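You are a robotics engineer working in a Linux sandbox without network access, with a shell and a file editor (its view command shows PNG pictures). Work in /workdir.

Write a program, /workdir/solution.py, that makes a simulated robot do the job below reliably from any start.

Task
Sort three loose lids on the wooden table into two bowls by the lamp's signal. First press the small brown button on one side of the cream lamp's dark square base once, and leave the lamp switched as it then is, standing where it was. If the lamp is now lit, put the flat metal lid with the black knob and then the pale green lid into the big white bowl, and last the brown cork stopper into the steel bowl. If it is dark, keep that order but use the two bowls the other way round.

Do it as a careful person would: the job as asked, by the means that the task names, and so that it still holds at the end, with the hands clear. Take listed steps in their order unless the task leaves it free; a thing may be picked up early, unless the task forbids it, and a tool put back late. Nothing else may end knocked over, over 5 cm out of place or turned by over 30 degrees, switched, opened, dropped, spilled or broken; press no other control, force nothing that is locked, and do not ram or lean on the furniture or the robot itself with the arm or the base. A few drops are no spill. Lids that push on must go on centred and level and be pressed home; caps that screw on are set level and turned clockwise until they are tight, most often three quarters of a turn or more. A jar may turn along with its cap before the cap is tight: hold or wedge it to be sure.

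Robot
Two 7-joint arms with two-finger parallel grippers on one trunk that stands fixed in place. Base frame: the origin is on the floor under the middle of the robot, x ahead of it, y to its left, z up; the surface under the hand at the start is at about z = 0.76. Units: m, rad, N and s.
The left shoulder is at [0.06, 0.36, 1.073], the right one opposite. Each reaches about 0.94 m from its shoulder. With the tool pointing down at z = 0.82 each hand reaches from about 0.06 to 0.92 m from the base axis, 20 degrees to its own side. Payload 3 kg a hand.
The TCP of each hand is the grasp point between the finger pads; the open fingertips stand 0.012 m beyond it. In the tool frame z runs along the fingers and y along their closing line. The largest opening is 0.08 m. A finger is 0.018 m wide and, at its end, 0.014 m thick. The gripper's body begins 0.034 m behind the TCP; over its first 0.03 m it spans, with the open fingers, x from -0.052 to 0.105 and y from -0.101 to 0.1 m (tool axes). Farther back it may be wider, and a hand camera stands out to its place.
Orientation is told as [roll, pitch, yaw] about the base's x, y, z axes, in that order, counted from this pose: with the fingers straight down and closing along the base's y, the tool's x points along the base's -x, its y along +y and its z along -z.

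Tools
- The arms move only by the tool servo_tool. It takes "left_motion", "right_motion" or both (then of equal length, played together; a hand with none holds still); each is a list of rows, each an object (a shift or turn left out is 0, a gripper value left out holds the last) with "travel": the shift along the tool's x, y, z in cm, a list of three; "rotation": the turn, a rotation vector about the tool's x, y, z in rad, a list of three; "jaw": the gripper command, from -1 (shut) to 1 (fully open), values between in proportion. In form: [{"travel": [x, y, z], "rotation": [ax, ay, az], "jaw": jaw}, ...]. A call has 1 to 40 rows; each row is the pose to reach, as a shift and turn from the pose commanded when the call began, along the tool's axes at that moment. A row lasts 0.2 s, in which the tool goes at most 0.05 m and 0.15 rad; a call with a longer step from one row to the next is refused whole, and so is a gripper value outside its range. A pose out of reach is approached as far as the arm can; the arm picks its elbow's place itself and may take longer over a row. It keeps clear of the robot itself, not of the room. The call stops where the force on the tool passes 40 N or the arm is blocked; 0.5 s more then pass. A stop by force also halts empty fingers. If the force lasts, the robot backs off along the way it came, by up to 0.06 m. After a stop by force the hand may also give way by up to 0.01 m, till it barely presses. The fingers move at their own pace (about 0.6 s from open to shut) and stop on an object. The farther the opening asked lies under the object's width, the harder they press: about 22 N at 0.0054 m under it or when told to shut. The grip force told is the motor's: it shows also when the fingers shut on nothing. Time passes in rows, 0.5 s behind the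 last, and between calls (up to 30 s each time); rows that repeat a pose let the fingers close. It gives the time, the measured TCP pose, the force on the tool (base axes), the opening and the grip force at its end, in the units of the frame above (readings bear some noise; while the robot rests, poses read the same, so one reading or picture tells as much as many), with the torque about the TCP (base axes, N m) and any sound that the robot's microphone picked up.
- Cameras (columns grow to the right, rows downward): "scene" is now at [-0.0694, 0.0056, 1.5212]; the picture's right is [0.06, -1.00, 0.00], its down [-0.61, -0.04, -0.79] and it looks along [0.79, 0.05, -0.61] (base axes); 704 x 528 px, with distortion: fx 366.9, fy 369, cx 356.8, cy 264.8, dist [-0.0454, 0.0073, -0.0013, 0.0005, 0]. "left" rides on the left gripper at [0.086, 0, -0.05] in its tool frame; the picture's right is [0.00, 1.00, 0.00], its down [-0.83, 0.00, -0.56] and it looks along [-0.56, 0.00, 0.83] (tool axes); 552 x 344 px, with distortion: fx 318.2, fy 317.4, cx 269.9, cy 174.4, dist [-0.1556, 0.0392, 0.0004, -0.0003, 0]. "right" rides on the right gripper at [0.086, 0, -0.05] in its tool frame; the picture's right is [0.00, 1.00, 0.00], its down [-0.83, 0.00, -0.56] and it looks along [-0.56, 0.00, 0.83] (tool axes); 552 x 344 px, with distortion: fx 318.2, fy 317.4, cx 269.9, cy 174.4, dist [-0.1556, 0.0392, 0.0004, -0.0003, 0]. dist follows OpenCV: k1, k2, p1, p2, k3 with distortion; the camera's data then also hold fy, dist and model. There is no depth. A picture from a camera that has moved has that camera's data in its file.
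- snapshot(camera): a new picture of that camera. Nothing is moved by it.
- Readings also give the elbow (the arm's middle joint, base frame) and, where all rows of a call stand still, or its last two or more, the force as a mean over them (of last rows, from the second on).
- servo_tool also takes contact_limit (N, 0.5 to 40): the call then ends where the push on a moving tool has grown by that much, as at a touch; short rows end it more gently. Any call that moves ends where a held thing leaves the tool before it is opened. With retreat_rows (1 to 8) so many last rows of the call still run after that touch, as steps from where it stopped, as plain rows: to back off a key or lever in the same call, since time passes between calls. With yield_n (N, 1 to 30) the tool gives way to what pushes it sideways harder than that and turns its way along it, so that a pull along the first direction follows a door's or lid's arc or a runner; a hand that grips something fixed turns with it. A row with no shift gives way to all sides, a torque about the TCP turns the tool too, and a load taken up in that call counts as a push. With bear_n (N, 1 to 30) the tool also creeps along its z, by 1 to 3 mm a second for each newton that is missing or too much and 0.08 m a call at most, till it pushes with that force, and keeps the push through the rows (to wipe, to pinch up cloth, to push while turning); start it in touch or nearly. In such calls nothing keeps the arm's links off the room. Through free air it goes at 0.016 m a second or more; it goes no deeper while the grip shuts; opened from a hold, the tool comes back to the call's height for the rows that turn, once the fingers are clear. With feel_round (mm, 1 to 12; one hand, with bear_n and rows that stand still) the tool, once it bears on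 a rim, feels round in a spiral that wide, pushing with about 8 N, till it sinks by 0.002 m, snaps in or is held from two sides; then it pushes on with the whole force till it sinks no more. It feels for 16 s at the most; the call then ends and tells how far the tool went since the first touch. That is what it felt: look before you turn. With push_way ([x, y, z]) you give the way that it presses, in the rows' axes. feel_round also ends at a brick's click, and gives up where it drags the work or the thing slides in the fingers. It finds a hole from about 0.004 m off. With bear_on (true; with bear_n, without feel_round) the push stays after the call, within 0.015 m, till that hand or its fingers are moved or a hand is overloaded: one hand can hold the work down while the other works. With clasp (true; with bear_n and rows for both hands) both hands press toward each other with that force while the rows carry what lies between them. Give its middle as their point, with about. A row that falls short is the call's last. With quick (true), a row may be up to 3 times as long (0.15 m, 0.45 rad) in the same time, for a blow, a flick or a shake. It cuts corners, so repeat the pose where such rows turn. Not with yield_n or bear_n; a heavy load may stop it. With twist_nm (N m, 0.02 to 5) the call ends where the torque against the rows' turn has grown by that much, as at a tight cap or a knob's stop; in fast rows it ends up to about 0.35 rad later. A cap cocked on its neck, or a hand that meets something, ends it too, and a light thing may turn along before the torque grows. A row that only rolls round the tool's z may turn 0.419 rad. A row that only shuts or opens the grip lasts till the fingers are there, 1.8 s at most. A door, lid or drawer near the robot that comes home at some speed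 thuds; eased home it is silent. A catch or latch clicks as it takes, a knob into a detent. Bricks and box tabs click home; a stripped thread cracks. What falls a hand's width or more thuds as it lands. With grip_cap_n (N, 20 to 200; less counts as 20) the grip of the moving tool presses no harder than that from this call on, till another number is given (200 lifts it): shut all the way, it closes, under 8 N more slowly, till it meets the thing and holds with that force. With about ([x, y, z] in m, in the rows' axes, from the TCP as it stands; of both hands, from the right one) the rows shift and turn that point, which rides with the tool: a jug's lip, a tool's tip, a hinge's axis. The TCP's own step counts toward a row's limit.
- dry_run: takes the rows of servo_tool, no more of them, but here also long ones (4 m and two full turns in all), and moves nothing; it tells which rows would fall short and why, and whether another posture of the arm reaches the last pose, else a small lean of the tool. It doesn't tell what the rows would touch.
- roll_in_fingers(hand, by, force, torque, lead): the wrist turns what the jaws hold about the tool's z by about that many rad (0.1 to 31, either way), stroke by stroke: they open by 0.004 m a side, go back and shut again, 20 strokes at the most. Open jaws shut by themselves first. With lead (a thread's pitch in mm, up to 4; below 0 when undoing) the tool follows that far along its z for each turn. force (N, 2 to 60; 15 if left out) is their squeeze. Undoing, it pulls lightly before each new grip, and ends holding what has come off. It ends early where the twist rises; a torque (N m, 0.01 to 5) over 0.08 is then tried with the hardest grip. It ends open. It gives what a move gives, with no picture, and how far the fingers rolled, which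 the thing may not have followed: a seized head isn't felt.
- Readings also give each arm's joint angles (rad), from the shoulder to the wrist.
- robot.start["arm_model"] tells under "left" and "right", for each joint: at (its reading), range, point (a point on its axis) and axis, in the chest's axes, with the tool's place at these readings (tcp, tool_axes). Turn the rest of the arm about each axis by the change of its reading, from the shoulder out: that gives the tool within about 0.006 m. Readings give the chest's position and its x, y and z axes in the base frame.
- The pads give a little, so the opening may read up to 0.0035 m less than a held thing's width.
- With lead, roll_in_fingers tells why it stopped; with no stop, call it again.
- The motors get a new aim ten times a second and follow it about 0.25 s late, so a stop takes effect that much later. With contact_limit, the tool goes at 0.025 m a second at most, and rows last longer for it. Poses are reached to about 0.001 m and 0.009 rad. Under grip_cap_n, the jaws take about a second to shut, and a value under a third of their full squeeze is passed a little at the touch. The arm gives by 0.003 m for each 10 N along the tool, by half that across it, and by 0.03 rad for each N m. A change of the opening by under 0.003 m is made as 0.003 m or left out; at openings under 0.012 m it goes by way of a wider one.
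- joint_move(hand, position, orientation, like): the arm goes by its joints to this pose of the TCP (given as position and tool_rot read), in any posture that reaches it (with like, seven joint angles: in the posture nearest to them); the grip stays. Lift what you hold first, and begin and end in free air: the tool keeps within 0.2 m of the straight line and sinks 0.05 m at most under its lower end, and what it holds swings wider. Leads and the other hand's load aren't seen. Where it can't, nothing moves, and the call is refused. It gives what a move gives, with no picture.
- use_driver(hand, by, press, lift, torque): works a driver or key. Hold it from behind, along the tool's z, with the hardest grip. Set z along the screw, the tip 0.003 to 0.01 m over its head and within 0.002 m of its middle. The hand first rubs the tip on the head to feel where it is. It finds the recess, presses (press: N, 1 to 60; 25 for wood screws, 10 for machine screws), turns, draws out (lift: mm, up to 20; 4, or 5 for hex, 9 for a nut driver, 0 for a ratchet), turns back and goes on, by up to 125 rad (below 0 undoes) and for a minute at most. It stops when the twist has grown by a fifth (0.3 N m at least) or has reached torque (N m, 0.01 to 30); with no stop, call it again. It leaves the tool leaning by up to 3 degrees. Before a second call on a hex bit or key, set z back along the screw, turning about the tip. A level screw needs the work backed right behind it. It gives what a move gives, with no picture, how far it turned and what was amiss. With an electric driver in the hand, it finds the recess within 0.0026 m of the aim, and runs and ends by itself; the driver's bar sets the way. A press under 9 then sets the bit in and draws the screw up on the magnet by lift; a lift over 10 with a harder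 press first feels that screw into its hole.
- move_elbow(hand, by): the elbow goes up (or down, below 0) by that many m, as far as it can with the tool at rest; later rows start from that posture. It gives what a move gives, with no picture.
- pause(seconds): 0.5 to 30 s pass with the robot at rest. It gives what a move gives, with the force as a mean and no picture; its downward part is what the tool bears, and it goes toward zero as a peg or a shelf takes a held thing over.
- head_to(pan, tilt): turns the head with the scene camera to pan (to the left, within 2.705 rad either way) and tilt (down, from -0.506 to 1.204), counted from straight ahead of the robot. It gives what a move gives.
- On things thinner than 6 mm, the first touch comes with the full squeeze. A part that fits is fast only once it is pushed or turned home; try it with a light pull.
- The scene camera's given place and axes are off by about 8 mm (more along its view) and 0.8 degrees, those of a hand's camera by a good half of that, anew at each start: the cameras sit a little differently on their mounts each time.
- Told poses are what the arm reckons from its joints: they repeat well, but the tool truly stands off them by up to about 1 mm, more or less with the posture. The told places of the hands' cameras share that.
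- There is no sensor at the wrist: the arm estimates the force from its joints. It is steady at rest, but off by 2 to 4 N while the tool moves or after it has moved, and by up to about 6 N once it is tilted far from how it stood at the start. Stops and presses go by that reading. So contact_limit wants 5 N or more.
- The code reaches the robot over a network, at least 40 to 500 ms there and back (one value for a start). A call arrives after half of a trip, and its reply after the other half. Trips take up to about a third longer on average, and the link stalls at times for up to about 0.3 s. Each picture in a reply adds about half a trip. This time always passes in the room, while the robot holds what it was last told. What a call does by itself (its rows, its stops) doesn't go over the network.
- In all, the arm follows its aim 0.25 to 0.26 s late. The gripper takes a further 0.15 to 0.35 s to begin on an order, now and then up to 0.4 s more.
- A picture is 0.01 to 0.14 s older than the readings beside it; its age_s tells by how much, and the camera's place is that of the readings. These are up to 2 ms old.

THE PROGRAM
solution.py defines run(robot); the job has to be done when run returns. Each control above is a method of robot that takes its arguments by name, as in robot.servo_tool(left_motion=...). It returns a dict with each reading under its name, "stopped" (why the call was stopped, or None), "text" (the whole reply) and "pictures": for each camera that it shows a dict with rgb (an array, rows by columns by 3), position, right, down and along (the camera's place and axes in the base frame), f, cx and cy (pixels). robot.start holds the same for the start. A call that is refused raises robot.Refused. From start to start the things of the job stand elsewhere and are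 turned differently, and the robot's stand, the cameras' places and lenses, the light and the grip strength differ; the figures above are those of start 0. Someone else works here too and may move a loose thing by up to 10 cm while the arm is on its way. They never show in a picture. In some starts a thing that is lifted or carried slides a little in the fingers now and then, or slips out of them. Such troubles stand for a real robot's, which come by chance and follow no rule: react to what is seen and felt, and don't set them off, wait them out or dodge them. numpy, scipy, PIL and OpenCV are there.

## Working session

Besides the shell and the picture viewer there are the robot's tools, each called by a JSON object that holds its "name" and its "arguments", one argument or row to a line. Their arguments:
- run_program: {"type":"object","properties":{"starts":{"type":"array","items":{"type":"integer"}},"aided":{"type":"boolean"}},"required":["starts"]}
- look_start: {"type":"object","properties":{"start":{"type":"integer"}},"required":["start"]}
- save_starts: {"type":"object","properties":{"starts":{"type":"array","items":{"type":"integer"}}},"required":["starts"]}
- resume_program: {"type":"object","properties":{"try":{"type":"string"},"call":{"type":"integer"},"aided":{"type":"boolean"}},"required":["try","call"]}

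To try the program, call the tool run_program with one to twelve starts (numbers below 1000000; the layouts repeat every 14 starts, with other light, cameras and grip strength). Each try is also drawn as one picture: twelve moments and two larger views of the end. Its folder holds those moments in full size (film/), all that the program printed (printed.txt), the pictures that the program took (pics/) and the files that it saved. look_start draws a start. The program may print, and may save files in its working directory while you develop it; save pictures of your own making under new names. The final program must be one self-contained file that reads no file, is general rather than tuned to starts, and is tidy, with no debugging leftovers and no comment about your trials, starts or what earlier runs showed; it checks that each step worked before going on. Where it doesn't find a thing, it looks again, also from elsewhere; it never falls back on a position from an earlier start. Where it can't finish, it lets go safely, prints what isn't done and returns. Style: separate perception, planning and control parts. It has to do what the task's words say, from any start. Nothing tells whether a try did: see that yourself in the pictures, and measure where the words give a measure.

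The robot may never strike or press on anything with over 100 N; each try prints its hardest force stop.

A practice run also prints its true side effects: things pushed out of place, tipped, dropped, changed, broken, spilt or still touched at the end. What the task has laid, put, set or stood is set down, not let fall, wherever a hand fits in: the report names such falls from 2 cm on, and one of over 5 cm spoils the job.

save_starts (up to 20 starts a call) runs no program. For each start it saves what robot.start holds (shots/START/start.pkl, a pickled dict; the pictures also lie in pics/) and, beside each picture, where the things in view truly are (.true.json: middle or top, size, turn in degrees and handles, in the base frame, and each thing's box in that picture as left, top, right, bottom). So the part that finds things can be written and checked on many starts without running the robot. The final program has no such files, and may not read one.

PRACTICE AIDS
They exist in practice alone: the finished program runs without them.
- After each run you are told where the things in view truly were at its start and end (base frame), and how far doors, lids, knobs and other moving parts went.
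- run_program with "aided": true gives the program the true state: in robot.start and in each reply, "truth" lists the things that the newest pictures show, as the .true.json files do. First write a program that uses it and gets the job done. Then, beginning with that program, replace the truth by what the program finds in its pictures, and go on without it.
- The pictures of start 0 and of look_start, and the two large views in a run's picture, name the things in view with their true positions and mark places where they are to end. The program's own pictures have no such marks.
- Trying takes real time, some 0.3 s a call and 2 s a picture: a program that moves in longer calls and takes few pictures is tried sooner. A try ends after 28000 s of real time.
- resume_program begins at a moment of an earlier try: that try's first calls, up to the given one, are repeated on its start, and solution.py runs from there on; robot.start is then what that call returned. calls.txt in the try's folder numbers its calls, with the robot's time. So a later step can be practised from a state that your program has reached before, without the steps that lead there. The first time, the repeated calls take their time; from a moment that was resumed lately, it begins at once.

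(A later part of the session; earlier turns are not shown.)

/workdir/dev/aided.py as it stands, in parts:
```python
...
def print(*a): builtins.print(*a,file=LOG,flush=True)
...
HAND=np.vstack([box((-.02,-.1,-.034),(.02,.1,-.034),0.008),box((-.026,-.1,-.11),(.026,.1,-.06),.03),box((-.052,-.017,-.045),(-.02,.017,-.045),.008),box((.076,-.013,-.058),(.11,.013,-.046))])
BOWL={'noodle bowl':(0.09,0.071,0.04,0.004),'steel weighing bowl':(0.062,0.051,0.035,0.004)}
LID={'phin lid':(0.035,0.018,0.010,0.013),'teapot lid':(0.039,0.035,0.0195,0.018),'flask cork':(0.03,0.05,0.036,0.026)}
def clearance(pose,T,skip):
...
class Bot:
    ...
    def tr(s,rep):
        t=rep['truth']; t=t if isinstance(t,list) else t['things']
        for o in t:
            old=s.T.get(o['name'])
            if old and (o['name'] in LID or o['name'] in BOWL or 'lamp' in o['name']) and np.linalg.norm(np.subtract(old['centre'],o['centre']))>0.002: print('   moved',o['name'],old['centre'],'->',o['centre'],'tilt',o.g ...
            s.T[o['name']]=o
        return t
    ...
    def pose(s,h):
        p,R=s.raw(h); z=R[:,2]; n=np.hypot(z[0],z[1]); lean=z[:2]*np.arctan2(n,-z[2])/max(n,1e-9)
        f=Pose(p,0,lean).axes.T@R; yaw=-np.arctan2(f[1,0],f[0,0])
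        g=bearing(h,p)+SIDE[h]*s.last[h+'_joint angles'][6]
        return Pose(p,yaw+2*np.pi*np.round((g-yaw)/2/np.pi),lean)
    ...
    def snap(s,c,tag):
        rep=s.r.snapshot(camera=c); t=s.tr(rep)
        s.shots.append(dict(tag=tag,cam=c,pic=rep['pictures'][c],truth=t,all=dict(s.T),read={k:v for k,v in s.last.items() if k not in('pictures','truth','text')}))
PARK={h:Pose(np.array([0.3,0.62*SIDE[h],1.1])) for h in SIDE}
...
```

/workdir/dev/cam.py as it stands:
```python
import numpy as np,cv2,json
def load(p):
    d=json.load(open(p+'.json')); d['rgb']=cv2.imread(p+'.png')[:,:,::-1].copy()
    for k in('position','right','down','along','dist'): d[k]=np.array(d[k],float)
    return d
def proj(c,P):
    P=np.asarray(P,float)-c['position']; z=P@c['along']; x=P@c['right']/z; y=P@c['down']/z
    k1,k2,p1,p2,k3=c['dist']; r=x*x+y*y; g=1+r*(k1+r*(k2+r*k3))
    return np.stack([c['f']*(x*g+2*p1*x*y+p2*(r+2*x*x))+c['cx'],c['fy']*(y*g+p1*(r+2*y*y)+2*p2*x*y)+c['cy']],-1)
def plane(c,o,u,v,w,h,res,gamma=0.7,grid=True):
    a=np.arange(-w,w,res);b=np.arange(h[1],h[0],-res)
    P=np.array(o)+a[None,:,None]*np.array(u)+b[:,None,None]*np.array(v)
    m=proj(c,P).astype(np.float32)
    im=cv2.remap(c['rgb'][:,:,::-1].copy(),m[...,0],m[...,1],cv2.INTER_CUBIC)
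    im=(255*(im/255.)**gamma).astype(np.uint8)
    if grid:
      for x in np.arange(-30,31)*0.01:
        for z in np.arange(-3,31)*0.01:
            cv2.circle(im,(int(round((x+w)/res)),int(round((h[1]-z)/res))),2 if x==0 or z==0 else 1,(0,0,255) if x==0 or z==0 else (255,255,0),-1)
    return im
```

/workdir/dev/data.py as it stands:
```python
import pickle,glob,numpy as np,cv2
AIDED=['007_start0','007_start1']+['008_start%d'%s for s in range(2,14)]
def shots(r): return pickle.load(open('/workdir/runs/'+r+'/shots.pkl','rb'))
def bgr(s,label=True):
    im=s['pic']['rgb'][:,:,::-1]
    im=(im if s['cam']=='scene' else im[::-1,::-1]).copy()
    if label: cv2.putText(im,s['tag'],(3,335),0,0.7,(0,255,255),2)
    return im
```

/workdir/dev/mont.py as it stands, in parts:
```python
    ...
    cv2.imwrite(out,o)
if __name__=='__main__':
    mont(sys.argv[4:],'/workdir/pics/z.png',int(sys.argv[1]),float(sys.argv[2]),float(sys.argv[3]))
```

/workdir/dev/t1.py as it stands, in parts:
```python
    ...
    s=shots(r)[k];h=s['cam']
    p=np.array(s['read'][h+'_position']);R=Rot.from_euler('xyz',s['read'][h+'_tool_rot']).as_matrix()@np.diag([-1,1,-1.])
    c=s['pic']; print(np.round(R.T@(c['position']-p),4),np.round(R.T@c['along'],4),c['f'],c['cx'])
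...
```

View /workdir/pics/z.png

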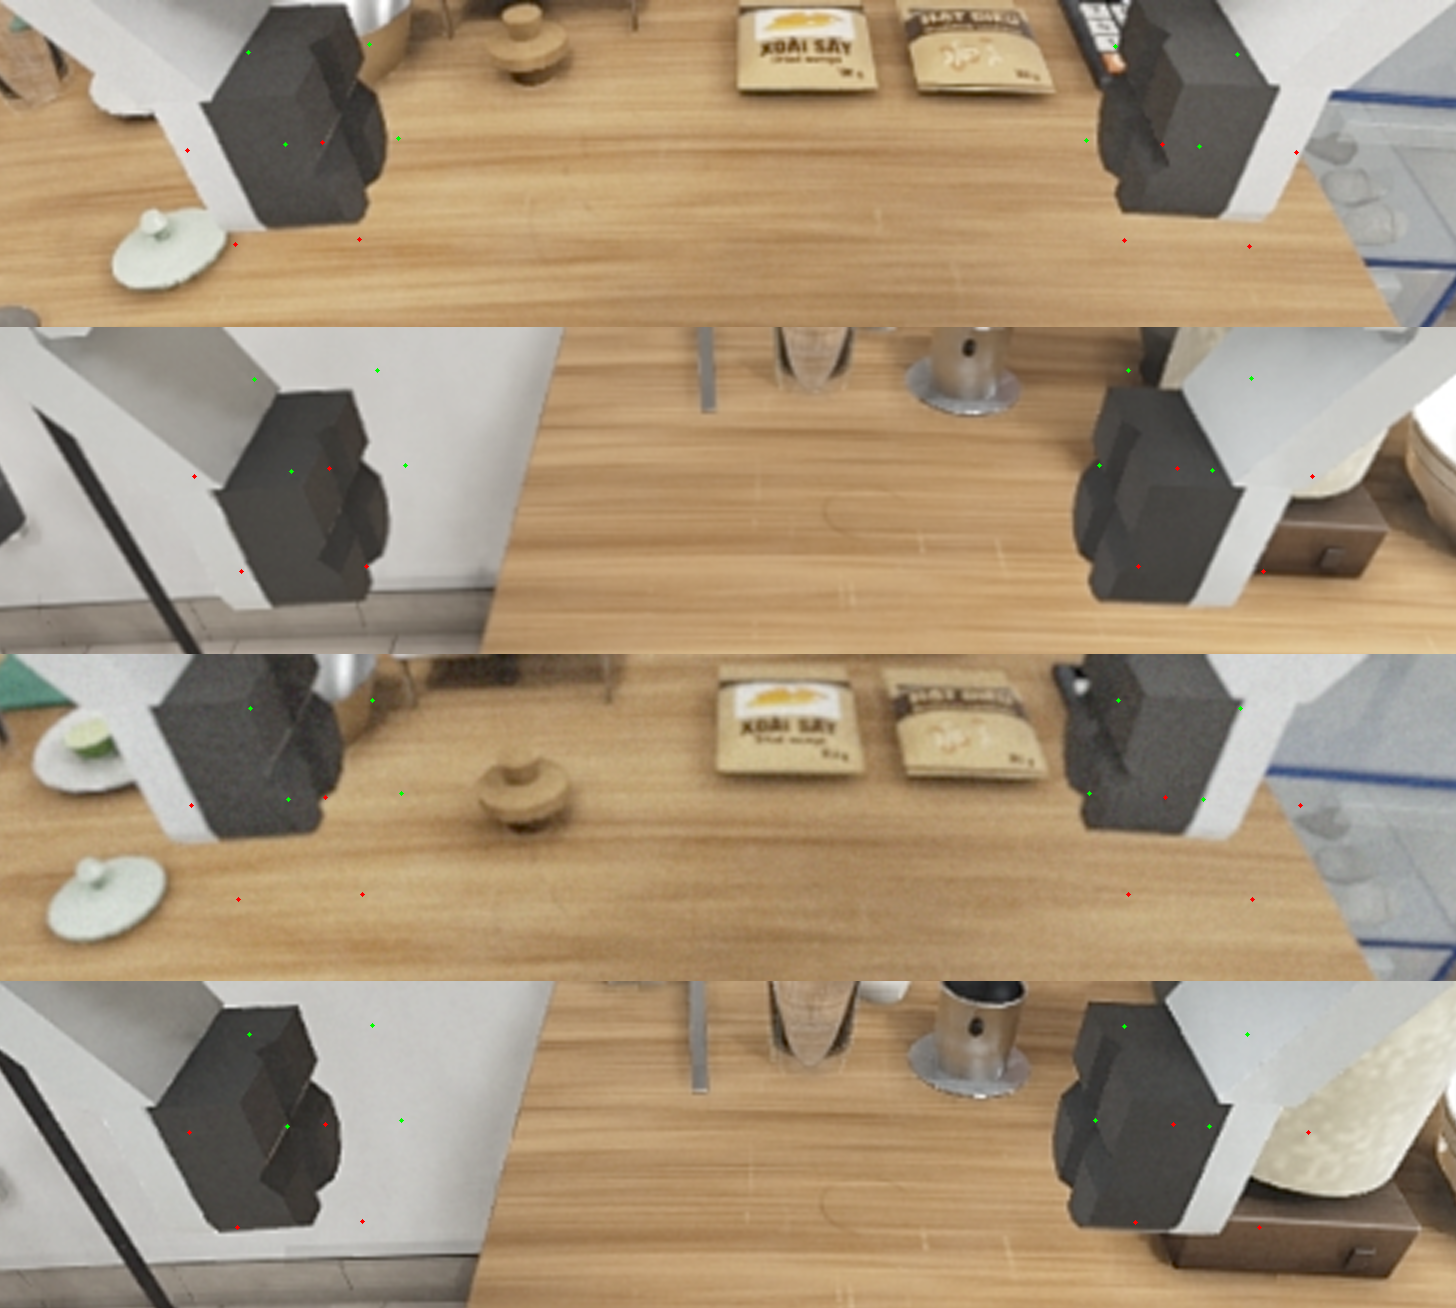

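```bash
cd /workdir/dev; cat > fitgeo.py <<'E'
from data import *
from cam import proj
from scipy.spatial.transform import Rotation as Rot
from scipy.optimize import minimize, least_squares
from scipy.ndimage import map_coordinates as mc
CAMP=np.array([0.086,0,-0.05]); A=np.array([[0,1,0],[-.8267,0,-.5626],[-.5626,0,.8267]]).T
def corr(c,m):
    ax=np.column_stack([c['right'],c['down'],c['along']]); d=dict(c)
    d['position']=c['position']+ax@m[:3]; ax=ax@Rot.from_rotvec(m[3:6]).as_matrix()
    d['right'],d['down'],d['along']=ax.T
    if len(m)>6: d['f']=c['f']*(1+m[6]); d['fy']=c['fy']*(1+m[6])
    return d
def pad():
    P=[];N=[];K=[]
    for s in(-1,1):
        for t in np.linspace(.12,.88,10):
            P+=[[.009,s*.0495,-.005+.017*t],[.009-.016*t,s*.0485,-.005],[.009,s*(.041+.008*t),.012]]; N+=[[0,s,0],[0,s,0],[0,0,1]];K+=[0,1,2]
    return np.array(P),np.array(N,float),np.array(K)
def samp(im,u): return mc(im,[u[...,1],u[...,0]],order=1,mode='nearest')
def toolcam(c): return dict(c,position=CAMP,right=A[:,0],down=A[:,1],along=A[:,2])
def finger(pics):
    g=cv2.GaussianBlur(np.mean([np.log(p['rgb'].mean(2)+8) for p in pics],0),(0,0),1.2); P,N,K=pad(); c=toolcam(pics[0])
    G=np.stack(np.meshgrid(*[np.arange(-.014,.0141,.001)]*3),-1).reshape(-1,3)
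    sc=(samp(g,proj(c,P+N*.0008-(G@A.T)[:,None]))-samp(g,proj(c,P-N*.0008-(G@A.T)[:,None]))).clip(-1,.8).mean(1)
    def f(x):
        d=corr(c,np.r_[x[:3]/1e3,0,0,x[3]/100]); return -(samp(g,proj(d,P+N*.0003))-samp(g,proj(d,P-N*.0003))).mean()
    x0=np.r_[G[sc.argmax()]*1e3,0]; r=minimize(f,x0,method='Nelder-Mead',options=dict(initial_simplex=np.vstack([x0,x0+.5*np.eye(4)])))
    return np.r_[r.x[:3]/1e3,0,0,r.x[3]/100],-r.fun
RING={'phin lid':[.035,.0015],'teapot lid':[.039,.005],'noodle bowl':[.085,.07],'steel weighing bowl':[.06,.05],'flask cork':[.03,.028]}
ang=np.linspace(0,2*np.pi,48,endpoint=False);U=np.c_[np.cos(ang),np.sin(ang),0*ang]
if __name__=='__main__':
  obs=[];M=[]
  for r in AIDED:
    S=shots(r)
    st=pickle.load(open('../shots/%s/start.pkl'%r.split('start')[1],'rb'))
    for h in('left','right'):
        R=Rot.from_euler('xyz',st[h+'_tool_rot']).as_matrix()@np.diag([-1,1,-1.]); c=st['pictures'][h]
        m,q=finger([c]+[s['pic'] for s in S if s['cam']==h and s['tag']=='park'])
        if h=='right': print(r,h,np.round(R.T@(c['position']-st[h+'_position']),4),np.round(m[:3]*1e3,1),round(np.degrees(m[5]),2),round(q,2))
        if h=='left': continue
        M.append(m)
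        for s in S:
            if s['cam']!=h or s['tag'].split()[0] not in('over','high','low','near','park'): continue
            g=cv2.GaussianBlur(np.log(s['pic']['rgb']+8.),(0,0),1); g=g[...,0]-g[...,2]
            for o in s['truth']:
                n=o['name']
                if n not in RING or 'box' not in o or n=='flask cork' or o['foot_top_z'][0]>.761: continue
                if s['tag'].startswith('near') and n not in s['tag']: continue
                C=np.r_[o['centre'][:2],.76]; d=corr(s['pic'],m); u=proj(d,C+U*RING[n][0]+[0,0,RING[n][1]])
                t=np.roll(u,-1,0)-np.roll(u,1,0); nr=np.c_[t[:,1],-t[:,0]]; nr/=np.linalg.norm(nr,axis=1)[:,None]; nr*=np.sign(((u-u.mean(0))*nr).sum(1))[:,None]
                k=np.arange(-7,7.01,.25); gr=np.gradient(samp(g,u[:,None]+k[None,:,None]*nr[:,None]),axis=1)
                e=u+k[gr.argmax(1)][:,None]*nr
                ok=(gr.max(1)>.025)&(u[:,0]>10)&(u[:,0]<540)&(u[:,1]>10)&(u[:,1]<245)
                if 'bowl' in n: ok&=(U@(C-d['position'])>-.02)
                if ok.sum()>10: obs.append((len(M)-1,s['pic'],n,C,U[ok],e[ok],nr[ok]))
  names=list(RING)[:4]
  def res(x):
    m=x[:len(M)*7].reshape(-1,7);g=x[len(M)*7:].reshape(-1,2);out=[]
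    for i,c,n,C,u,e,nr in obs:
        r,z=g[names.index(n)]; out.append(((proj(corr(c,m[i]),C+u*r+[0,0,z])-e)*nr).sum(1))
    return np.concatenate(out+[m[:,:3].mean(0)*1e3])
  x0=np.r_[np.c_[M,np.zeros(len(M))].ravel(),np.ravel([RING[n] for n in names])]
  r=least_squares(res,x0,loss='cauchy',x_scale=1e-3,max_nfev=25)
  print('rms',np.median(abs(r.fun)),dict(zip(names,np.round(r.x[-8:].reshape(-1,2),4).tolist())))
  for m,mf in zip(r.x[:-8].reshape(-1,7),M):
    tip=A.T@(np.array([0,0,.01])-CAMP); pc=Rot.from_rotvec(m[3:6]).inv().apply(tip-m[:3]); pc[2]/=1+m[6]
    print(np.round(m[:3]*1e3,1),np.round(np.degrees(m[3:6]),2),round(m[6],3),'tip err (tool, mm)',np.round(A@(Rot.from_rotvec(mf[3:]).apply(pc)+mf[:3]-tip)*1e3,1))
E
time python3 fitgeo.py
```

```text
007_start0 right [ 0.0864 -0.0002 -0.0514] [-0.7 -4.2  6.3] -0.52 0.43
007_start1 right [ 0.0863 -0.0001 -0.0516] [-0.6 -2.7  6.2] 0.14 0.46
008_start2 right [ 0.0863 -0.0003 -0.0516] [-1.9  1.1 -9. ] 0.48 0.42
008_start3 right [ 0.0863 -0.0003 -0.0516] [-0.1 -6.6  3.7] 0.11 0.41
008_start4 right [ 0.0862 -0.0003 -0.0515] [-4.8 -4.2  3.1] 0.03 0.4
008_start5 right [ 0.0863 -0.0004 -0.0516] [-1.4  2.7 14.2] 0.38 0.42
008_start6 right [ 0.0863 -0.0004 -0.0516] [-0.5 -0.2  7. ] -0.34 0.39
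008_start7 right [ 0.0865 -0.0007 -0.0515] [  4.    1.3 -11.8] -0.5 0.31
008_start8 right [ 0.0892 -0.0005 -0.05  ] [-0.   5.5 -2.9] 0.03 0.33
008_start9 right [ 0.0861 -0.0001 -0.0515] [ 7.8 -1.2  8.8] 0.21 0.42
008_start10 right [ 0.0862 -0.0004 -0.0515] [-3.7  4.3 -2.9] -0.83 0.32
008_start11 right [ 0.0864 -0.0004 -0.0513] [ 0.8  2.6 -2.8] 0.14 0.4
008_start12 right [ 0.0862 -0.0001 -0.0516] [ 2.4 -7.8 11. ] -0.19 0.42
008_start13 right [ 0.0862 -0.0003 -0.0515] [ 0.2  0.4 -0.1] 0.9 0.4
rms 1.7664415974406777e-06 {'phin lid': [0.035, 0.0015], 'teapot lid': [0.039, 0.005], 'noodle bowl': [0.085, 0.07], 'steel weighing bowl': [0.06, 0.05]}
[-0.8 -3.6  4.1] [ 0.    0.   -0.52] 0.0 tip err (tool, mm) [-0.7  0.1  2.2]
[-0.7 -2.   4. ] [0.   0.   0.14] 0.0 tip err (tool, mm) [-0.7  0.1  2.2]
[ -2.    1.7 -11.2] [0.   0.   0.48] 0.0 tip err (tool, mm) [-0.7  0.1  2.2]
[-0.2 -5.9  1.5] [0.   0.   0.11] 0.0 tip err (tool, mm) [-0.7  0.1  2.2]
[-4.9 -3.6  0.9] [0.   0.   0.03] 0.0 tip err (tool, mm) [-0.7  0.1  2.2]
[-1.5  3.3 12. ] [0.   0.   0.38] 0.0 tip err (tool, mm) [-0.7  0.1  2.2]
[-0.6  0.4  4.8] [ 0.    0.   -0.34] 0.0 tip err (tool, mm) [-0.7  0.1  2.2]
[  3.9   2.  -14. ] [ 0.   0.  -0.5] 0.0 tip err (tool, mm) [-0.7  0.1  2.2]
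[-0.1  6.2 -5.1] [0.   0.   0.03] 0.0 tip err (tool, mm) [-0.7  0.1  2.2]
[ 7.6 -0.5  6.6] [0.   0.   0.21] 0.0 tip err (tool, mm) [-0.7  0.1  2.2]
[-3.8  5.  -5.1] [ 0.    0.   -0.83] 0.0 tip err (tool, mm) [-0.7  0.1  2.2]
[ 0.7  3.2 -5. ] [0.   0.   0.14] 0.0 tip err (tool, mm) [-0.7  0.1  2.2]
[ 2.3 -7.2  8.8] [ 0.    0.   -0.19] 0.0 tip err (tool, mm) [-0.7  0.1  2.2]
[ 0.1  1.  -2.3] [0.  0.  0.9] 0.0 tip err (tool, mm) [-0.7  0.1  2.2]
real	0m7.914s
user	0m6.763s
sys	0m0.942s
```

```bash
cd /workdir/dev; python3 - <<'E'
from data import *
s=shots('008_start8')[3]; print(s['truth'][1], s['pic']['f'],s['pic']['cx'])
t=open('fitgeo.py').read()
t=t.replace("or 'box' not in o ","")
t=t.replace("        m,q=finger(","        CAMP=R.T@(c['position']-st[h+'_position']); A=R.T@np.column_stack([c['right'],c['down'],c['along']])\n        m,q=finger(")
t=t.replace("if h=='right': print(r,h","if h=='left' and 0: print(r,h").replace("+[m[:,:3].mean(0)*1e3]","")
open('fitgeo.py','w').write(t)
E
time python3 fitgeo.py
```

```text
{'name': 'phin lid', 'centre': [0.582, -0.103, 0.769], 'size': [0.07, 0.07, 0.018], 'yaw': 67.0, 'tilt': 0, 'foot_top_z': [0.76, 0.778]} 318.2 269.9
rms 0.3398517348158835 {'phin lid': [0.035, 0.0044], 'teapot lid': [0.0397, 0.0095], 'noodle bowl': [0.0838, 0.0759], 'steel weighing bowl': [0.0615, 0.052]}
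[-1.6 -1.3  5.3] [ 0.19 -0.04 -0.47] -0.002 tip err (tool, mm) [1.3 1.2 3.7]
[-15.3  11.1 -27.5] [ 0.75  2.38 -1.08] 0.094 tip err (tool, mm) [-3.5  9.1 27.1]
[ -2.2   2.1 -11.1] [0.16 0.61 0.17] 0.004 tip err (tool, mm) [ 0.5 -0.5  3.1]
[-1.3 -4.2  2.3] [ 0.09  0.74 -0.22] 0.004 tip err (tool, mm) [ 1.  -0.1  3.7]
[-3.2 -2.4  1.1] [ 0.3  -0.52  0.34] 0.005 tip err (tool, mm) [ 0.2 -0.3  3.3]
[-1.3  4.7 11.5] [-0.33  0.03  0.38] 0.005 tip err (tool, mm) [0.4 0.3 3.3]
[-0.7  1.3  5.8] [-0.28  0.12 -0.37] 0.004 tip err (tool, mm) [-0.4 -0.4  4.4]
[  3.7   2.3 -11.5] [-0.13  0.42  0.1 ] 0.004 tip err (tool, mm) [2.  1.2 1.6]
[ 0.5  9.5 -1.8] [-0.47 -0.08  0.25] 0.002 tip err (tool, mm) [1.3 0.4 1.6]
[7.3 0.9 6.9] [0.08 0.47 0.19] 0.002 tip err (tool, mm) [ 0.6 -0.2  3.8]
[-2.   5.4 -1.8] [-0.37  0.47  0.42] -0.001 tip err (tool, mm) [ 1.7 -0.8  0.9]
[ 0.9  2.  -1.6] [-0.24  0.16  0.07] -0.002 tip err (tool, mm) [1.  0.3 0.5]
[ 3.3 -4.5  7.4] [ 0.53 -0.12 -0.49] 0.009 tip err (tool, mm) [ 0.6 -0.7  5.1]
[-0.8  1.8  0.3] [0.07 0.66 0.49] -0.0 tip err (tool, mm) [2.3 0.2 2. ]
real	0m22.061s
user	0m23.860s
sys	0m0.899s
```

```bash
cd /workdir/dev; python3 - <<'E'
t=open('fitgeo.py').read()
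t=t.replace("return np.concatenate(out)","return np.concatenate(out+[np.repeat(m[:,6]*1e3,30),m[:,3:6].ravel()*100,np.full(300,(g[0,1]-.0012)*3e3)])")
t+='''
  ims=[];ims2=[]
  for rr,m in zip(AIDED,r.x[:-8].reshape(-1,7)):
    if rr=='007_start1': continue
    st=pickle.load(open('../shots/%s/start.pkl'%rr.split('start')[1],'rb'));h='right'
    R=Rot.from_euler('xyz',st[h+'_tool_rot']).as_matrix()@np.diag([-1,1,-1.]); c=corr(st['pictures'][h],m)
    from cam import plane
    c['rgb']=shots(rr)[1]['pic']['rgb']
    ims.append(np.hstack([plane(c,st[h+'_position']+R@[.009,s*.04,0],R[:,1],-R[:,2],.02,(-.018,.025),.0001) for s in(-1,1)]))
  cv2.imwrite('../pics/z.png',np.mean(ims,0).astype(np.uint8))
  pickle.dump(r.x[:-8].reshape(-1,7),open('truecal.pkl','wb'))
'''
open('fitgeo.py','w').write(t)
E
time python3 fitgeo.py
```

```text
rms 0.3031351325643985 {'phin lid': [0.0349, 0.0012], 'teapot lid': [0.0397, 0.0063], 'noodle bowl': [0.8445, -0.9015], 'steel weighing bowl': [0.0617, 0.049]}
[-1.6 -4.   6.9] [ 0.08 -0.06 -0.45] -0.0 tip err (tool, mm) [0.1 1.2 0.8]
[1.1 9.4 6.3] [ 0.92  0.16 -0.99] 0.0 tip err (tool, mm) [ 8.6 -2.3  7. ]
[-2.1  0.3 -7.5] [0.15 0.57 0.15] 0.0 tip err (tool, mm) [ 0.8 -0.5 -0.5]
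[-1.1 -6.   5.8] [ 0.08  0.69 -0.23] 0.0 tip err (tool, mm) [ 1.3 -0.2  0.1]
[-2.9 -4.2  4.7] [ 0.29 -0.59  0.33] 0.0 tip err (tool, mm) [ 0.5 -0.5 -0.3]
[-1.2  2.8 15.1] [-0.38  0.01  0.38] 0.0 tip err (tool, mm) [ 0.6  0.2 -0.4]
[-0.6 -0.5  9.2] [-0.3   0.09 -0.34] 0.0 tip err (tool, mm) [-0.2 -0.4  0.9]
[ 3.8  0.5 -8.2] [-0.14  0.38  0.1 ] 0.0 tip err (tool, mm) [ 2.2  1.1 -1.8]
[0.5 7.7 1.3] [-0.48 -0.1   0.25] 0.0 tip err (tool, mm) [ 1.4  0.4 -1.7]
[ 7.3 -0.9 10.1] [0.07 0.47 0.19] 0.0 tip err (tool, mm) [ 0.8 -0.2  0.4]
[-1.9  3.2  0.2] [-0.41  0.46  0.44] -0.0 tip err (tool, mm) [ 1.1 -0.8 -2. ]
[0.8 0.3 0.6] [-0.22  0.2   0.07] -0.0 tip err (tool, mm) [ 0.9  0.4 -2.5]
[ 3.6 -6.5 12.2] [ 0.49 -0.21 -0.55] 0.0 tip err (tool, mm) [ 1.2 -1.   0.7]
[-0.7 -1.3  2.7] [-0.12  0.69  0.37] 0.0 tip err (tool, mm) [ 1.3  0.1 -1.4]
real	0m17.707s
user	0m19.125s
sys	0m0.930s
```

View /workdir/pics/z.png

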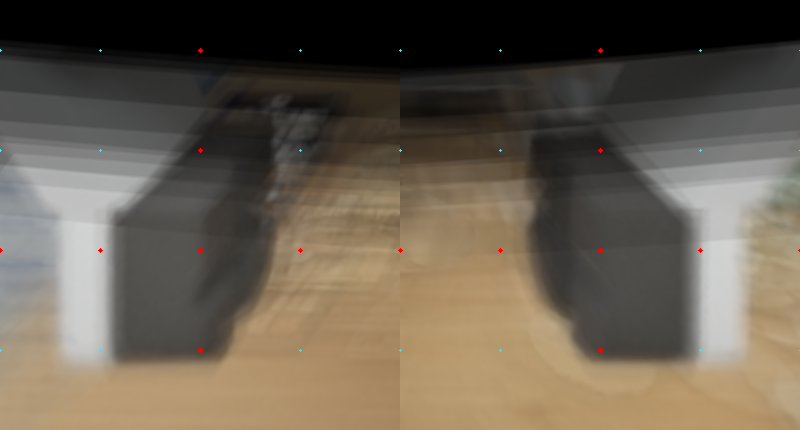

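```bash
cd /workdir/dev; cat > p1.py <<'E'
"""Press the lamp's button, read the lamp, and sort three lids into two bowls.

The file has four parts: models (what the things and the hand look like),
perception (finding them in pictures), planning (choosing hand poses) and
control (moving the robot and checking each step). Units are m, rad and N.
"""
import itertools
from dataclasses import dataclass, field, replace
from functools import cached_property

import cv2
import numpy as np
from scipy.optimize import minimize
from scipy.spatial.transform import Rotation

# ======================================================================
# Models
# ======================================================================

TABLE = 0.76
WORK_AREA = ((0.42, 1.02), (-0.80, 0.65))      # x and y ranges that the arms cover
UP = np.array([0.0, 0.0, 1.0])
FINGERS_DOWN = np.diag([-1.0, 1.0, -1.0])
SIDE = {"right": -1, "left": 1}
FULL_OPENING = 0.08


@dataclass(frozen=True)
class Shape:
    """A round thing, told by its circular edges."""

    name: str
    rings: tuple            # (radius, height) of each edge, the widest first
    floor: float = 0.0      # height of the inner bottom of a bowl
    stubs: tuple = ()       # parts to grip: (end, width, height that fingertips go to)
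    fallen: tuple = ()      # tilts at which it can rest, besides upright

    @property
    def radius(self):
        return self.rings[0][0]

    @property
    def height(self):
        return max(height for _, height in self.rings)


METAL_LID = Shape("metal lid", ((0.035, 0.001), (0.0065, 0.017)),
                  stubs=((1, 0.013, 0.0095),), fallen=(2.62, np.pi))
GREEN_LID = Shape("green lid", ((0.0395, 0.006), (0.009, 0.029), (0.031, 0.0)),
                  stubs=((1, 0.017, 0.0195),), fallen=(2.42, np.pi))
CORK = Shape("cork stopper",
             ((0.030, 0.030), (0.0135, 0.050), (0.030, 0.020), (0.012, 0.034), (0.018, 0.0)),
             stubs=((1, 0.026, 0.036), (-1, 0.039, 0.017)), fallen=(1.03, 1.57, 2.26, np.pi))
WHITE_BOWL = Shape("white bowl", ((0.087, 0.070), (0.040, 0.004)), floor=0.004)
STEEL_BOWL = Shape("steel bowl", ((0.0615, 0.050), (0.036, 0.003)), floor=0.004)
SHADE = Shape("lamp", ((0.070, 0.255), (0.070, 0.060)))
LIDS = (METAL_LID, GREEN_LID, CORK)
BOWLS = (WHITE_BOWL, STEEL_BOWL)

BASE_HALF, BASE_HEIGHT = 0.075, 0.045
BUTTON_HALF, BUTTON_PROUD = 0.007, 0.005


def level(heading):
    """The level unit vector with this heading."""
    return np.array([np.cos(heading), np.sin(heading), 0.0])


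def heading_of(vector):
    return np.arctan2(vector[1], vector[0])


def wrapped(angle, around=0.0):
    return (angle - around + np.pi) % (2 * np.pi) - np.pi + around


def flat_distance(a, b):
    return np.linalg.norm((np.asarray(a) - b)[..., :2], axis=-1)


def lattice(*ranges):
    return np.stack(np.meshgrid(*ranges, indexing="ij"), -1).reshape(-1, len(ranges))


def span(reach, step):
    count = int(round(reach / step))
    return np.arange(-count, count + 1) * step


def spokes(axis, count):
    """Unit vectors spread evenly around an axis."""
    first = np.cross(axis, UP) if abs(axis[2]) < 0.999 else np.cross(axis, level(0))
    first /= np.linalg.norm(first)
    angles = np.linspace(0, 2 * np.pi, count, endpoint=False)[:, None]
    return np.cos(angles) * first + np.sin(angles) * np.cross(axis, first)


@dataclass
class Thing:
    """A shape at its place: the middle of its foot and the way its top points."""

    shape: Shape
    foot: np.ndarray
    axis: np.ndarray = field(default_factory=UP.copy)
    score: float = 0.0

    def on_axis(self, height):
        return self.foot + height * self.axis

    def ring(self, radius, height, count=24):
        return self.on_axis(height) + radius * spokes(self.axis, count)

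    @property
    def middle(self):
        return self.on_axis(self.shape.rings[0][1])

    @property
    def hull(self):
        return np.vstack([self.ring(*ring) for ring in self.shape.rings])

    @property
    def upright(self):
        return self.axis[2] > 0.99


@dataclass
class Base:
    """The lamp's square base: the middle of its foot and the heading of one side."""

    foot: np.ndarray
    heading: float

    @property
    def normals(self):
        return [level(self.heading + k * np.pi / 2) for k in range(4)]


@dataclass
class Pose:
    """A tool pose: turned by yaw about the vertical, then leaned by a level vector."""

    at: np.ndarray
    yaw: float = 0.0
    lean: np.ndarray = field(default_factory=lambda: np.zeros(3))

    @cached_property
    def axes(self):
        turn = Rotation.from_rotvec(np.cross(self.lean, UP)) * Rotation.from_rotvec(self.yaw * UP)
        return turn.as_matrix() @ FINGERS_DOWN

    def shifted(self, shift):
        return replace(self, at=self.at + shift)

    def at_height(self, height):
        return self.shifted(UP * (TABLE + height - self.at[2]))

    def toward(self, other, part):
        return Pose(self.at + part * (other.at - self.at),
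                    self.yaw + part * (other.yaw - self.yaw),
                    self.lean + part * (other.lean - self.lean))

    def place(self, tool_points):
        return self.at + np.asarray(tool_points) @ self.axes.T


E
cat > p2.py <<'E'
# ======================================================================
# Perception
# ======================================================================

def sample(image, u, v):
    """Image values at the pixels (u, v); zero outside the image."""
    values = cv2.remap(image, np.float32(np.atleast_2d(u)), np.float32(np.atleast_2d(v)),
                       cv2.INTER_LINEAR)
    return values.reshape(np.shape(u) + image.shape[2:])


def climb(score, start, steps):
    """The nearest peak of score, and its height."""
    start, steps = np.asarray(start, float), np.asarray(steps, float)
    simplex = np.vstack([np.zeros(len(start)), np.eye(len(start))])
    peak = minimize(lambda x: -score(start + x * steps), simplex[0], method="Nelder-Mead",
                    options={"initial_simplex": simplex, "xatol": 0.05, "fatol": 1e-3})
    return start + peak.x * steps, -peak.fun


class View:
    """A picture without lens distortion, with its camera's pose.

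    mount corrects the told pose by a shift in the camera's axes and a roll;
    blockers are clouds of points, in the told camera's axes, that hide the scene.
    """

    MARGIN = 50

    def __init__(self, picture, mount=(0.0, 0.0, 0.0, 0.0), blockers=()):
        self.told_axes = np.column_stack([picture[key] for key in ("right", "down", "along")])
        self.told_position = np.asarray(picture["position"], float)
        self.remount(mount)
        self.focal = float(picture["f"])
        self.centre = (float(picture["cx"]) + self.MARGIN, float(picture["cy"]) + self.MARGIN)
        lens = np.array([[self.focal, 0, picture["cx"]],
                         [0, picture.get("fy", self.focal), picture["cy"]], [0, 0, 1]])
        ideal = np.array([[self.focal, 0, self.centre[0]],
                          [0, self.focal, self.centre[1]], [0, 0, 1]])
        rows, columns = np.shape(picture["rgb"])[:2]
        u, v = cv2.initUndistortRectifyMap(
            lens, np.asarray(picture.get("dist", np.zeros(5)), float), None, ideal,
            (columns + 2 * self.MARGIN, rows + 2 * self.MARGIN), cv2.CV_32FC1)
        logs = cv2.remap(np.log(np.float32(picture["rgb"]) + 8), u, v, cv2.INTER_LINEAR,
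                         borderMode=cv2.BORDER_REPLICATE)
        red, green, blue = cv2.split(logs)
        # The channels are lightness, warmth and greenness.
        self.image = cv2.merge([(red + 2 * green + blue) / 4, red - blue,
                                green - (red + blue) / 2])
        hidden = np.uint8((u < 1) | (v < 1) | (u > columns - 2) | (v > rows - 2))
        for cloud in blockers:
            pixels = np.int32(self.project(self.told_position + cloud @ self.told_axes.T))
            cv2.fillConvexPoly(hidden, cv2.convexHull(pixels.T.copy()), 1)
        self.clear = np.float32(1 - cv2.dilate(hidden, np.ones((5, 5), np.uint8)))
        self._cache = {}

    def remount(self, mount):
        self.position = self.told_position + self.told_axes @ mount[:3]
        self.axes = self.told_axes @ Rotation.from_rotvec(mount[3] * UP).as_matrix()

    def project(self, points):
        x, y, z = np.moveaxis((points - self.position) @ self.axes, -1, 0)
        z = np.maximum(z, 1e-3)
        return self.focal * x / z + self.centre[0], self.focal * y / z + self.centre[1]

    def sees(self, points):
        return sample(self.clear, *self.project(points)) > 0.5

    def pixel_size(self, point):
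        return np.linalg.norm(point - self.position) / self.focal

    def smooth(self, blur):
        if ("smooth", blur) not in self._cache:
            self._cache["smooth", blur] = cv2.GaussianBlur(self.image, (0, 0), blur)
        return self._cache["smooth", blur]

    def colours(self, points):
        """Lightness, warmth and greenness where these points show."""
        return sample(self.smooth(1.0), *self.project(points))

    @cached_property
    def wood(self):
        """The table's colour in this picture."""
        pixels = self.smooth(2.0)[self.clear > 0][::7]
        warm = (pixels[:, 1] > 0.4) & (abs(pixels[:, 2]) < 0.25)
        return np.median(pixels[warm] if warm.any() else pixels, axis=0)

    def edges(self, blur):
        """The direction of edges as (cos, sin) of twice its angle, nearly free of contrast."""
        blur = 2 ** (round(2 * np.log2(np.clip(blur, 1.0, 8.0))) / 2)
        if ("edges", blur) not in self._cache:
            down, right = np.gradient(self.smooth(blur) * np.float32([1, 0.7, 1]), axis=(0, 1))
            energy = (right ** 2 + down ** 2).sum(2)
            norm = 0.6 * energy + 0.4 * cv2.GaussianBlur(energy, (0, 0), 2.5 * blur)
            norm += np.float32(0.010 / blur) ** 2
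            self._cache["edges", blur] = self.clear[..., None] * cv2.merge([
                (down ** 2 - right ** 2).sum(2) / norm, -2 * (right * down).sum(2) / norm,
                self.clear])
        return self._cache["edges", blur]

    def edge_support(self, origins, points, tangents, blur):
        """For an outline put at each origin: its share that lies on edges, and that is in view."""
        near = np.float32((np.atleast_2d(origins) - self.position) @ self.axes)
        points, tangents = np.float32(points @ self.axes), np.float32(tangents @ self.axes)
        depth = np.maximum(near[:, 2:] + points[:, 2], 1e-3)
        x, y = (near[:, :1] + points[:, 0]) / depth, (near[:, 1:2] + points[:, 1]) / depth
        dx, dy = tangents[:, 0] - x * tangents[:, 2], tangents[:, 1] - y * tangents[:, 2]
        found = sample(self.edges(blur), self.focal * x + self.centre[0],
                       self.focal * y + self.centre[1])
        agreement = found[..., 0] * (dx * dx - dy * dy) + found[..., 1] * 2 * dx * dy
        return (agreement / (dx * dx + dy * dy + 1e-6)).mean(1), found[..., 2].mean(1)

    def step_up(self, dark, bright, most):
        """The mean rise of lightness from the dark points to the bright ones."""
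        rise = self.colours(bright)[..., 0] - self.colours(dark)[..., 0]
        return (np.tanh(rise / most) * (self.sees(dark) & self.sees(bright))).mean(-1)


class HandCamera:
    """A hand's camera, whose true place on its mount is measured by the finger pads."""

    def __init__(self, picture, pose):
        view = View(picture)
        self.axes = pose.axes.T @ view.told_axes
        self.position = pose.axes.T @ (view.told_position - pose.at)
        self.mount = np.zeros(4)

    def calibrate(self, pictures, opening):
        """Fit the dark pads' outline in pictures with different backgrounds."""
        points, outward = [], []
        for side, part in itertools.product((-1, 1), np.linspace(0.1, 0.9, 9)):
            inner = side * opening / 2
            points += [(0.009, inner + side * 0.0088, -0.003 + 0.014 * part),
                       (0.009 - 0.012 * part, inner + side * 0.0077, -0.004),
                       (0.009, inner + side * 0.008 * part, 0.011)]
            outward += [(0, side, 0), (0, side, 0), (0, 0, 1.4)]
        points = (np.array(points) - self.position) @ self.axes
        outward = np.array(outward) @ self.axes
        views = [View(picture) for picture in pictures]

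        def contrast(outline, width):
            return np.mean([view.step_up(*(view.position + (outline + way * outward) @ view.axes.T
                                           for way in (-width, width)), 1.0)
                            for view in views], axis=0)

        def fine(mount):
            return contrast(Rotation.from_rotvec(-mount[3] * UP).apply(points - mount[:3]), 0.0004)

        shifts = lattice(span(0.016, 0.001), span(0.016, 0.001), span(0.028, 0.002))
        scores = np.concatenate([contrast(points - some[:, None], 0.001)
                                 for some in np.array_split(shifts, 8)])
        peaks = [climb(fine, np.append(shifts[k], 0), (0.0007, 0.0007, 0.0015, 0.008))
                 for k in np.argsort(-scores)[:5]]
        mount, score = max(peaks, key=lambda peak: peak[1])
        if score > 0.2:
            self.mount = mount
        return score > 0.2

    def view(self, picture, opening):
        blockers = []
        for side in (-1, 1):
            for profile in (((0.0, 0.012), (0.015, 0.012), (0.0, -0.005), (0.015, -0.005)),
                            ((0.006, -0.004), (0.015, -0.003), (0.013, -0.03), (0.03, -0.03))):
                corners = [(x, side * (opening / 2 + y), z)
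                           for y, z in profile for x in (-0.01, 0.01)]
                blockers.append((np.array(corners) - self.position) @ self.axes)
        return View(picture, self.mount, blockers)


# ---------------------------------------------------------------- round things

def outline(thing, eye):
    """The edges of a thing that show from the eye: points from its foot, and tangents."""
    shape, axis = thing.shape, thing.axis
    eye = eye - thing.foot
    points, tangents = [], []
    for index, (radius, height) in enumerate(shape.rings):
        count = 48 if index == 0 else 10 if shape.floor else int(10 + 24 * radius / shape.radius)
        around = spokes(axis, count)
        ring = height * axis + radius * around
        shown = np.ones(count, bool)
        for other_radius, other_height in shape.rings:
            part = (other_height - height) / (eye @ axis - height + 1e-9)
            if part > 0:
                crossing = ring + part * (eye - ring) - other_height * axis
                through = np.linalg.norm(crossing, axis=1) < other_radius
                shown &= through if shape.floor else ~through
                if abs(other_radius - radius) < 0.002:
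                    shown &= ((eye - ring) * around).sum(1) > 0
        points.append(ring[shown])
        tangents.append(np.cross(axis, around)[shown])
    if shape is SHADE:
        for side in (-1, 1):
            flank = shape.radius * level(heading_of(eye) + side * np.pi / 2)
            points.append(flank + np.linspace(shape.rings[1][1], shape.height, 20)[:, None] * UP)
            tangents.append(np.tile(UP, (20, 1)))
    return np.vstack(points), np.vstack(tangents)


def edge_match(views, thing, shifts, coarseness):
    """How well the thing, moved by each shift, lies on the pictures' edges (at best about 1)."""
    support, in_view = np.zeros((2, len(shifts)))
    for view in views:
        blur = coarseness * thing.shape.radius / view.pixel_size(thing.middle)
        share, seen = view.edge_support(thing.foot + shifts, *outline(thing, view.position), blur)
        support += share
        in_view += seen
    return support / np.maximum(in_view, 0.7 if len(views) == 1 else 1.0)


def colour_features(view, thing):
    """Colours of the thing's broad face and of its knob, or None where they don't show."""
    radius, height = thing.shape.rings[0]
    if thing.shape is SHADE:
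        face = np.vstack([thing.ring(0.03, h) for h in (0.12, 0.16, 0.2)])
    else:
        parts = (0.2, 0.4, 0.6, 0.8) if thing.shape.floor else (0.55, 0.7, 0.85)
        face = np.vstack([thing.ring(radius * part, height) for part in parts])
    seen = view.sees(face)
    if seen.mean() < 0.4:
        return None
    knob = thing.ring(0.002, thing.shape.rings[1][1] - 0.002, 6)
    offset = view.wood * (1, 0, 0)
    scale = (1, max(view.wood[1], 0.4), 1)
    return (view.colours(face)[seen] - offset) / scale, (view.colours(knob) - offset) / scale


def sharpened(views, thing, free=False):
    """The thing moved to where it fits best; if free, it may also rise and tilt."""
    across = spokes(thing.axis, 4)[:2]

    def moved(x):
        if not free:
            return replace(thing, foot=thing.foot + np.append(x, 0))
        axis = thing.axis + x[3:] @ across
        axis /= np.linalg.norm(axis)
        return replace(thing, foot=thing.middle + x[:3] - thing.shape.rings[0][1] * axis, axis=axis)

    steps = np.array([0.002, 0.002, 0.002, 0.12, 0.12] if free else [0.002, 0.002])
    best = 0 * steps
    for coarseness, size in ((0.05, 1.0), (0.02, 0.4)):
        best, score = climb(lambda x: edge_match(views, moved(x), np.zeros((1, 3)), coarseness)[0],
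                            best, size * steps)
    return replace(moved(best), score=score)


def candidates(views, guesses, reach, count, free=False):
    """The best few distinct fits within reach (along x and y) of the guesses."""
    step = guesses[0].shape.radius / 11
    shifts = lattice(span(reach, step), span(reach, step), [0.0])
    peaks = []
    for guess in guesses:
        useful = [view for view in views
                  if view.sees(guess.ring(guess.shape.radius, guess.shape.rings[0][1])).any()]
        scores = edge_match(useful, guess, shifts, 0.05)
        for _ in range(2):
            best = np.argmax(scores)
            peaks.append(replace(guess, foot=guess.foot + shifts[best], score=scores[best]))
            scores[flat_distance(shifts, shifts[best]) < 4 * step] = -1
    distinct = []
    for peak in sorted(peaks, key=lambda peak: -peak.score):
        if len(distinct) < count and all(flat_distance(peak.middle, other.middle) > 3 * step
                                         or peak.axis @ other.axis < 0.85 for other in distinct):
            distinct.append(peak)
    return [sharpened(views, peak, free) for peak in distinct]


E
cat > util.py <<'E'
from data import *
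import os
exec(open('/workdir/dev/p1.py').read()+open('/workdir/dev/p2.py').read())
NAME={'phin lid':METAL_LID,'teapot lid':GREEN_LID,'flask cork':CORK,'noodle bowl':WHITE_BOWL,'steel weighing bowl':STEEL_BOWL,'rechargeable night lamp':SHADE}
class RP:
    def __init__(s,rd,h): s.at=np.array(rd[h+'_position']); s.axes=Rotation.from_euler('xyz',rd[h+'_tool_rot']).as_matrix()@FINGERS_DOWN
def load(r):
    S=shots(r); st=pickle.load(open('/workdir/shots/%s/start.pkl'%r.split('start')[1],'rb')); C={}
    for h in SIDE:
        C[h]=HandCamera(st['pictures'][h],RP(st,h)); f=f'/tmp/cal_{r}_{h}.npy'
        if os.path.exists(f): C[h].mount=np.load(f)
        else:
            assert C[h].calibrate([st['pictures'][h]]+[s['pic'] for s in S if s['cam']==h and s['tag']=='park'],0.08); np.save(f,C[h].mount)
    for s in S:
        s['view']=(lambda s=s:View(s['pic']) if s['cam']=='scene' else C[s['cam']].view(s['pic'],s['read'][s['cam']+'_gripper_width']))
    return S,C,st
def true(s,n):
    if n not in s['all']: return Thing(SHADE,np.array(s['all']['night lamp button']['centre'])*[1,1,0]+[.078,.04,.76])
    o=s['all'][n]; return Thing(NAME[n],np.r_[o['centre'][:2],o['foot_top_z'][0]])
E
cat > t2.py <<'E'
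from util import *
import time
TC=pickle.load(open('truecal.pkl','rb'))
acc={n:[] for n in NAME}
for r,m in zip(AIDED,TC):
    t=time.time();S,C,st=load(r); c=C['right']; A=c.axes; mf=c.mount
    tip=A.T@(np.array([0,0,.01])-c.position); pc=Rotation.from_rotvec(m[3:6]).inv().apply(tip-m[:3])
    print(r,np.round(A@(Rotation.from_rotvec(mf[3]*UP).apply(pc)+mf[:3]-tip)*1e3,1),round(np.degrees(mf[3]-m[5]),2),np.round(C['left'].mount*1e3,1),round(time.time()-t,1))
    for s in S:
        for n in NAME:
            if s['tag'] in('low '+n,'near '+n) or (n=='noodle bowl' and s['tag'] in('hover phin lid','check phin lid','high phin lid','over')) or (n[:5]=='steel' and s['tag'] in('hover flask cork','lift flask cork','over')) or (n[:4]=='rech' and s['cam']=='left' and s['tag'] in ('over','lamp1','lamp2')):
                v=s['view']();th=true(s,n); U=spokes(UP,48); zs=np.arange(-.004,.08,.0005); rs=np.arange(.004,.095,.0005)
                acc[n].append([v.edge_support(th.foot+zs[:,None]*UP,U*rr,np.cross(UP,U),1.0)[0] for rr in rs])
from scipy.ndimage import maximum_filter
for n,a in acc.items():
    a=np.mean(a,0); pk=np.argwhere((a==maximum_filter(a,7))&(a>.25*a.max())); pk=sorted(pk,key=lambda p:-a[tuple(p)])[:6]
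    print(n,[(round(float(rs[i]),4),round(float(zs[j]),4),round(float(a[i,j]),2)) for i,j in pk])
E
time python3 t2.py
```

```text
007_start0 [-1.   1.2  0.7] -0.01 [-0.6 -7.8  3.5  0.4] 0.9
007_start1 [ 7.4 -2.3  7. ] 1.08 [ 0.3 -2.6  2.7  4.8] 0.9
008_start2 [-1.5 -0.8  1.4] 0.27 [-0.1 -1.4 11.8  4.7] 0.9
008_start3 [ 0.2 -0.1 -0.2] 0.38 [ 1.2 -2.3 -3.4 -2.4] 0.9
008_start4 [-0.7 -0.5 -0.4] -0.39 [-3.8 -0.4  9.3  3.1] 0.9
008_start5 [-0.4  0.2  1.1] 0.02 [ 7.3 -0.6  3.3  2.9] 0.8
008_start6 [-1.4 -0.3  0.9] 0.01 [-1.9 -1.1  0.2 -1. ] 0.9
008_start7 [-0.4  0.6 -0.2] 0.05 [-6.4  2.6  2.7 -4.2] 0.8
008_start8 [0.3 0.4 0.2] -0.15 [ 0.6  0.1  9.7 -3.4] 0.9
008_start9 [-0.4 -0.3  0.2] 0.12 [ 2.7 -2.1 10.1  8.5] 0.8
008_start10 [ 0.1 -0.7 -0.2] -0.06 [ 2.7 -4.9 -5.8  4.3] 0.9
008_start11 [-1.3  0.1 -0.7] 0.13 [-0.   1.4 -1.7 -2.7] 0.8
008_start12 [ 0.1 -1.   0.4] 0.39 [ 1.  -4.9  3.   8.9] 0.9
008_start13 [-1.1 -0.3  0.3] 0.39 [-2.2  4.2 -2.1 -0.2] 0.8
phin lid [(0.0345, 0.002, 0.93), (0.0065, 0.0145, 0.79), (0.004, 0.003, 0.42), (0.01, 0.009, 0.37), (0.009, 0.0195, 0.28), (0.011, 0.015, 0.26)]
teapot lid [(0.039, 0.0075, 0.89), (0.009, 0.027, 0.52), (0.0055, 0.0335, 0.5), (0.0435, 0.008, 0.48), (0.0125, 0.02, 0.41)]
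flask cork [(0.014, 0.048, 0.56), (0.0295, 0.028, 0.55), (0.03, 0.0205, 0.35), (0.018, 0.0385, 0.34), (0.0185, 0.044, 0.31), (0.012, 0.032, 0.3)]
noodle bowl [(0.09, 0.0675, 0.62), (0.0395, 0.0055, 0.5), (0.0355, 0.0025, 0.41), (0.007, 0.0175, 0.21), (0.0735, 0.027, 0.2)]
steel weighing bowl [(0.061, 0.049, 0.45), (0.037, 0.001, 0.37), (0.054, 0.0005, 0.22), (0.048, -0.001, 0.2), (0.06, 0.0075, 0.2), (0.046, 0.009, 0.18)]
rechargeable night lamp [(0.0715, 0.0605, 0.51), (0.058, 0.0385, 0.42), (0.0755, 0.0395, 0.41), (0.072, 0.0435, 0.4), (0.0615, 0.0435, 0.36), (0.0095, 0.0355, 0.34)]
real	0m25.449s
user	0m24.373s
sys	0m2.926s
```

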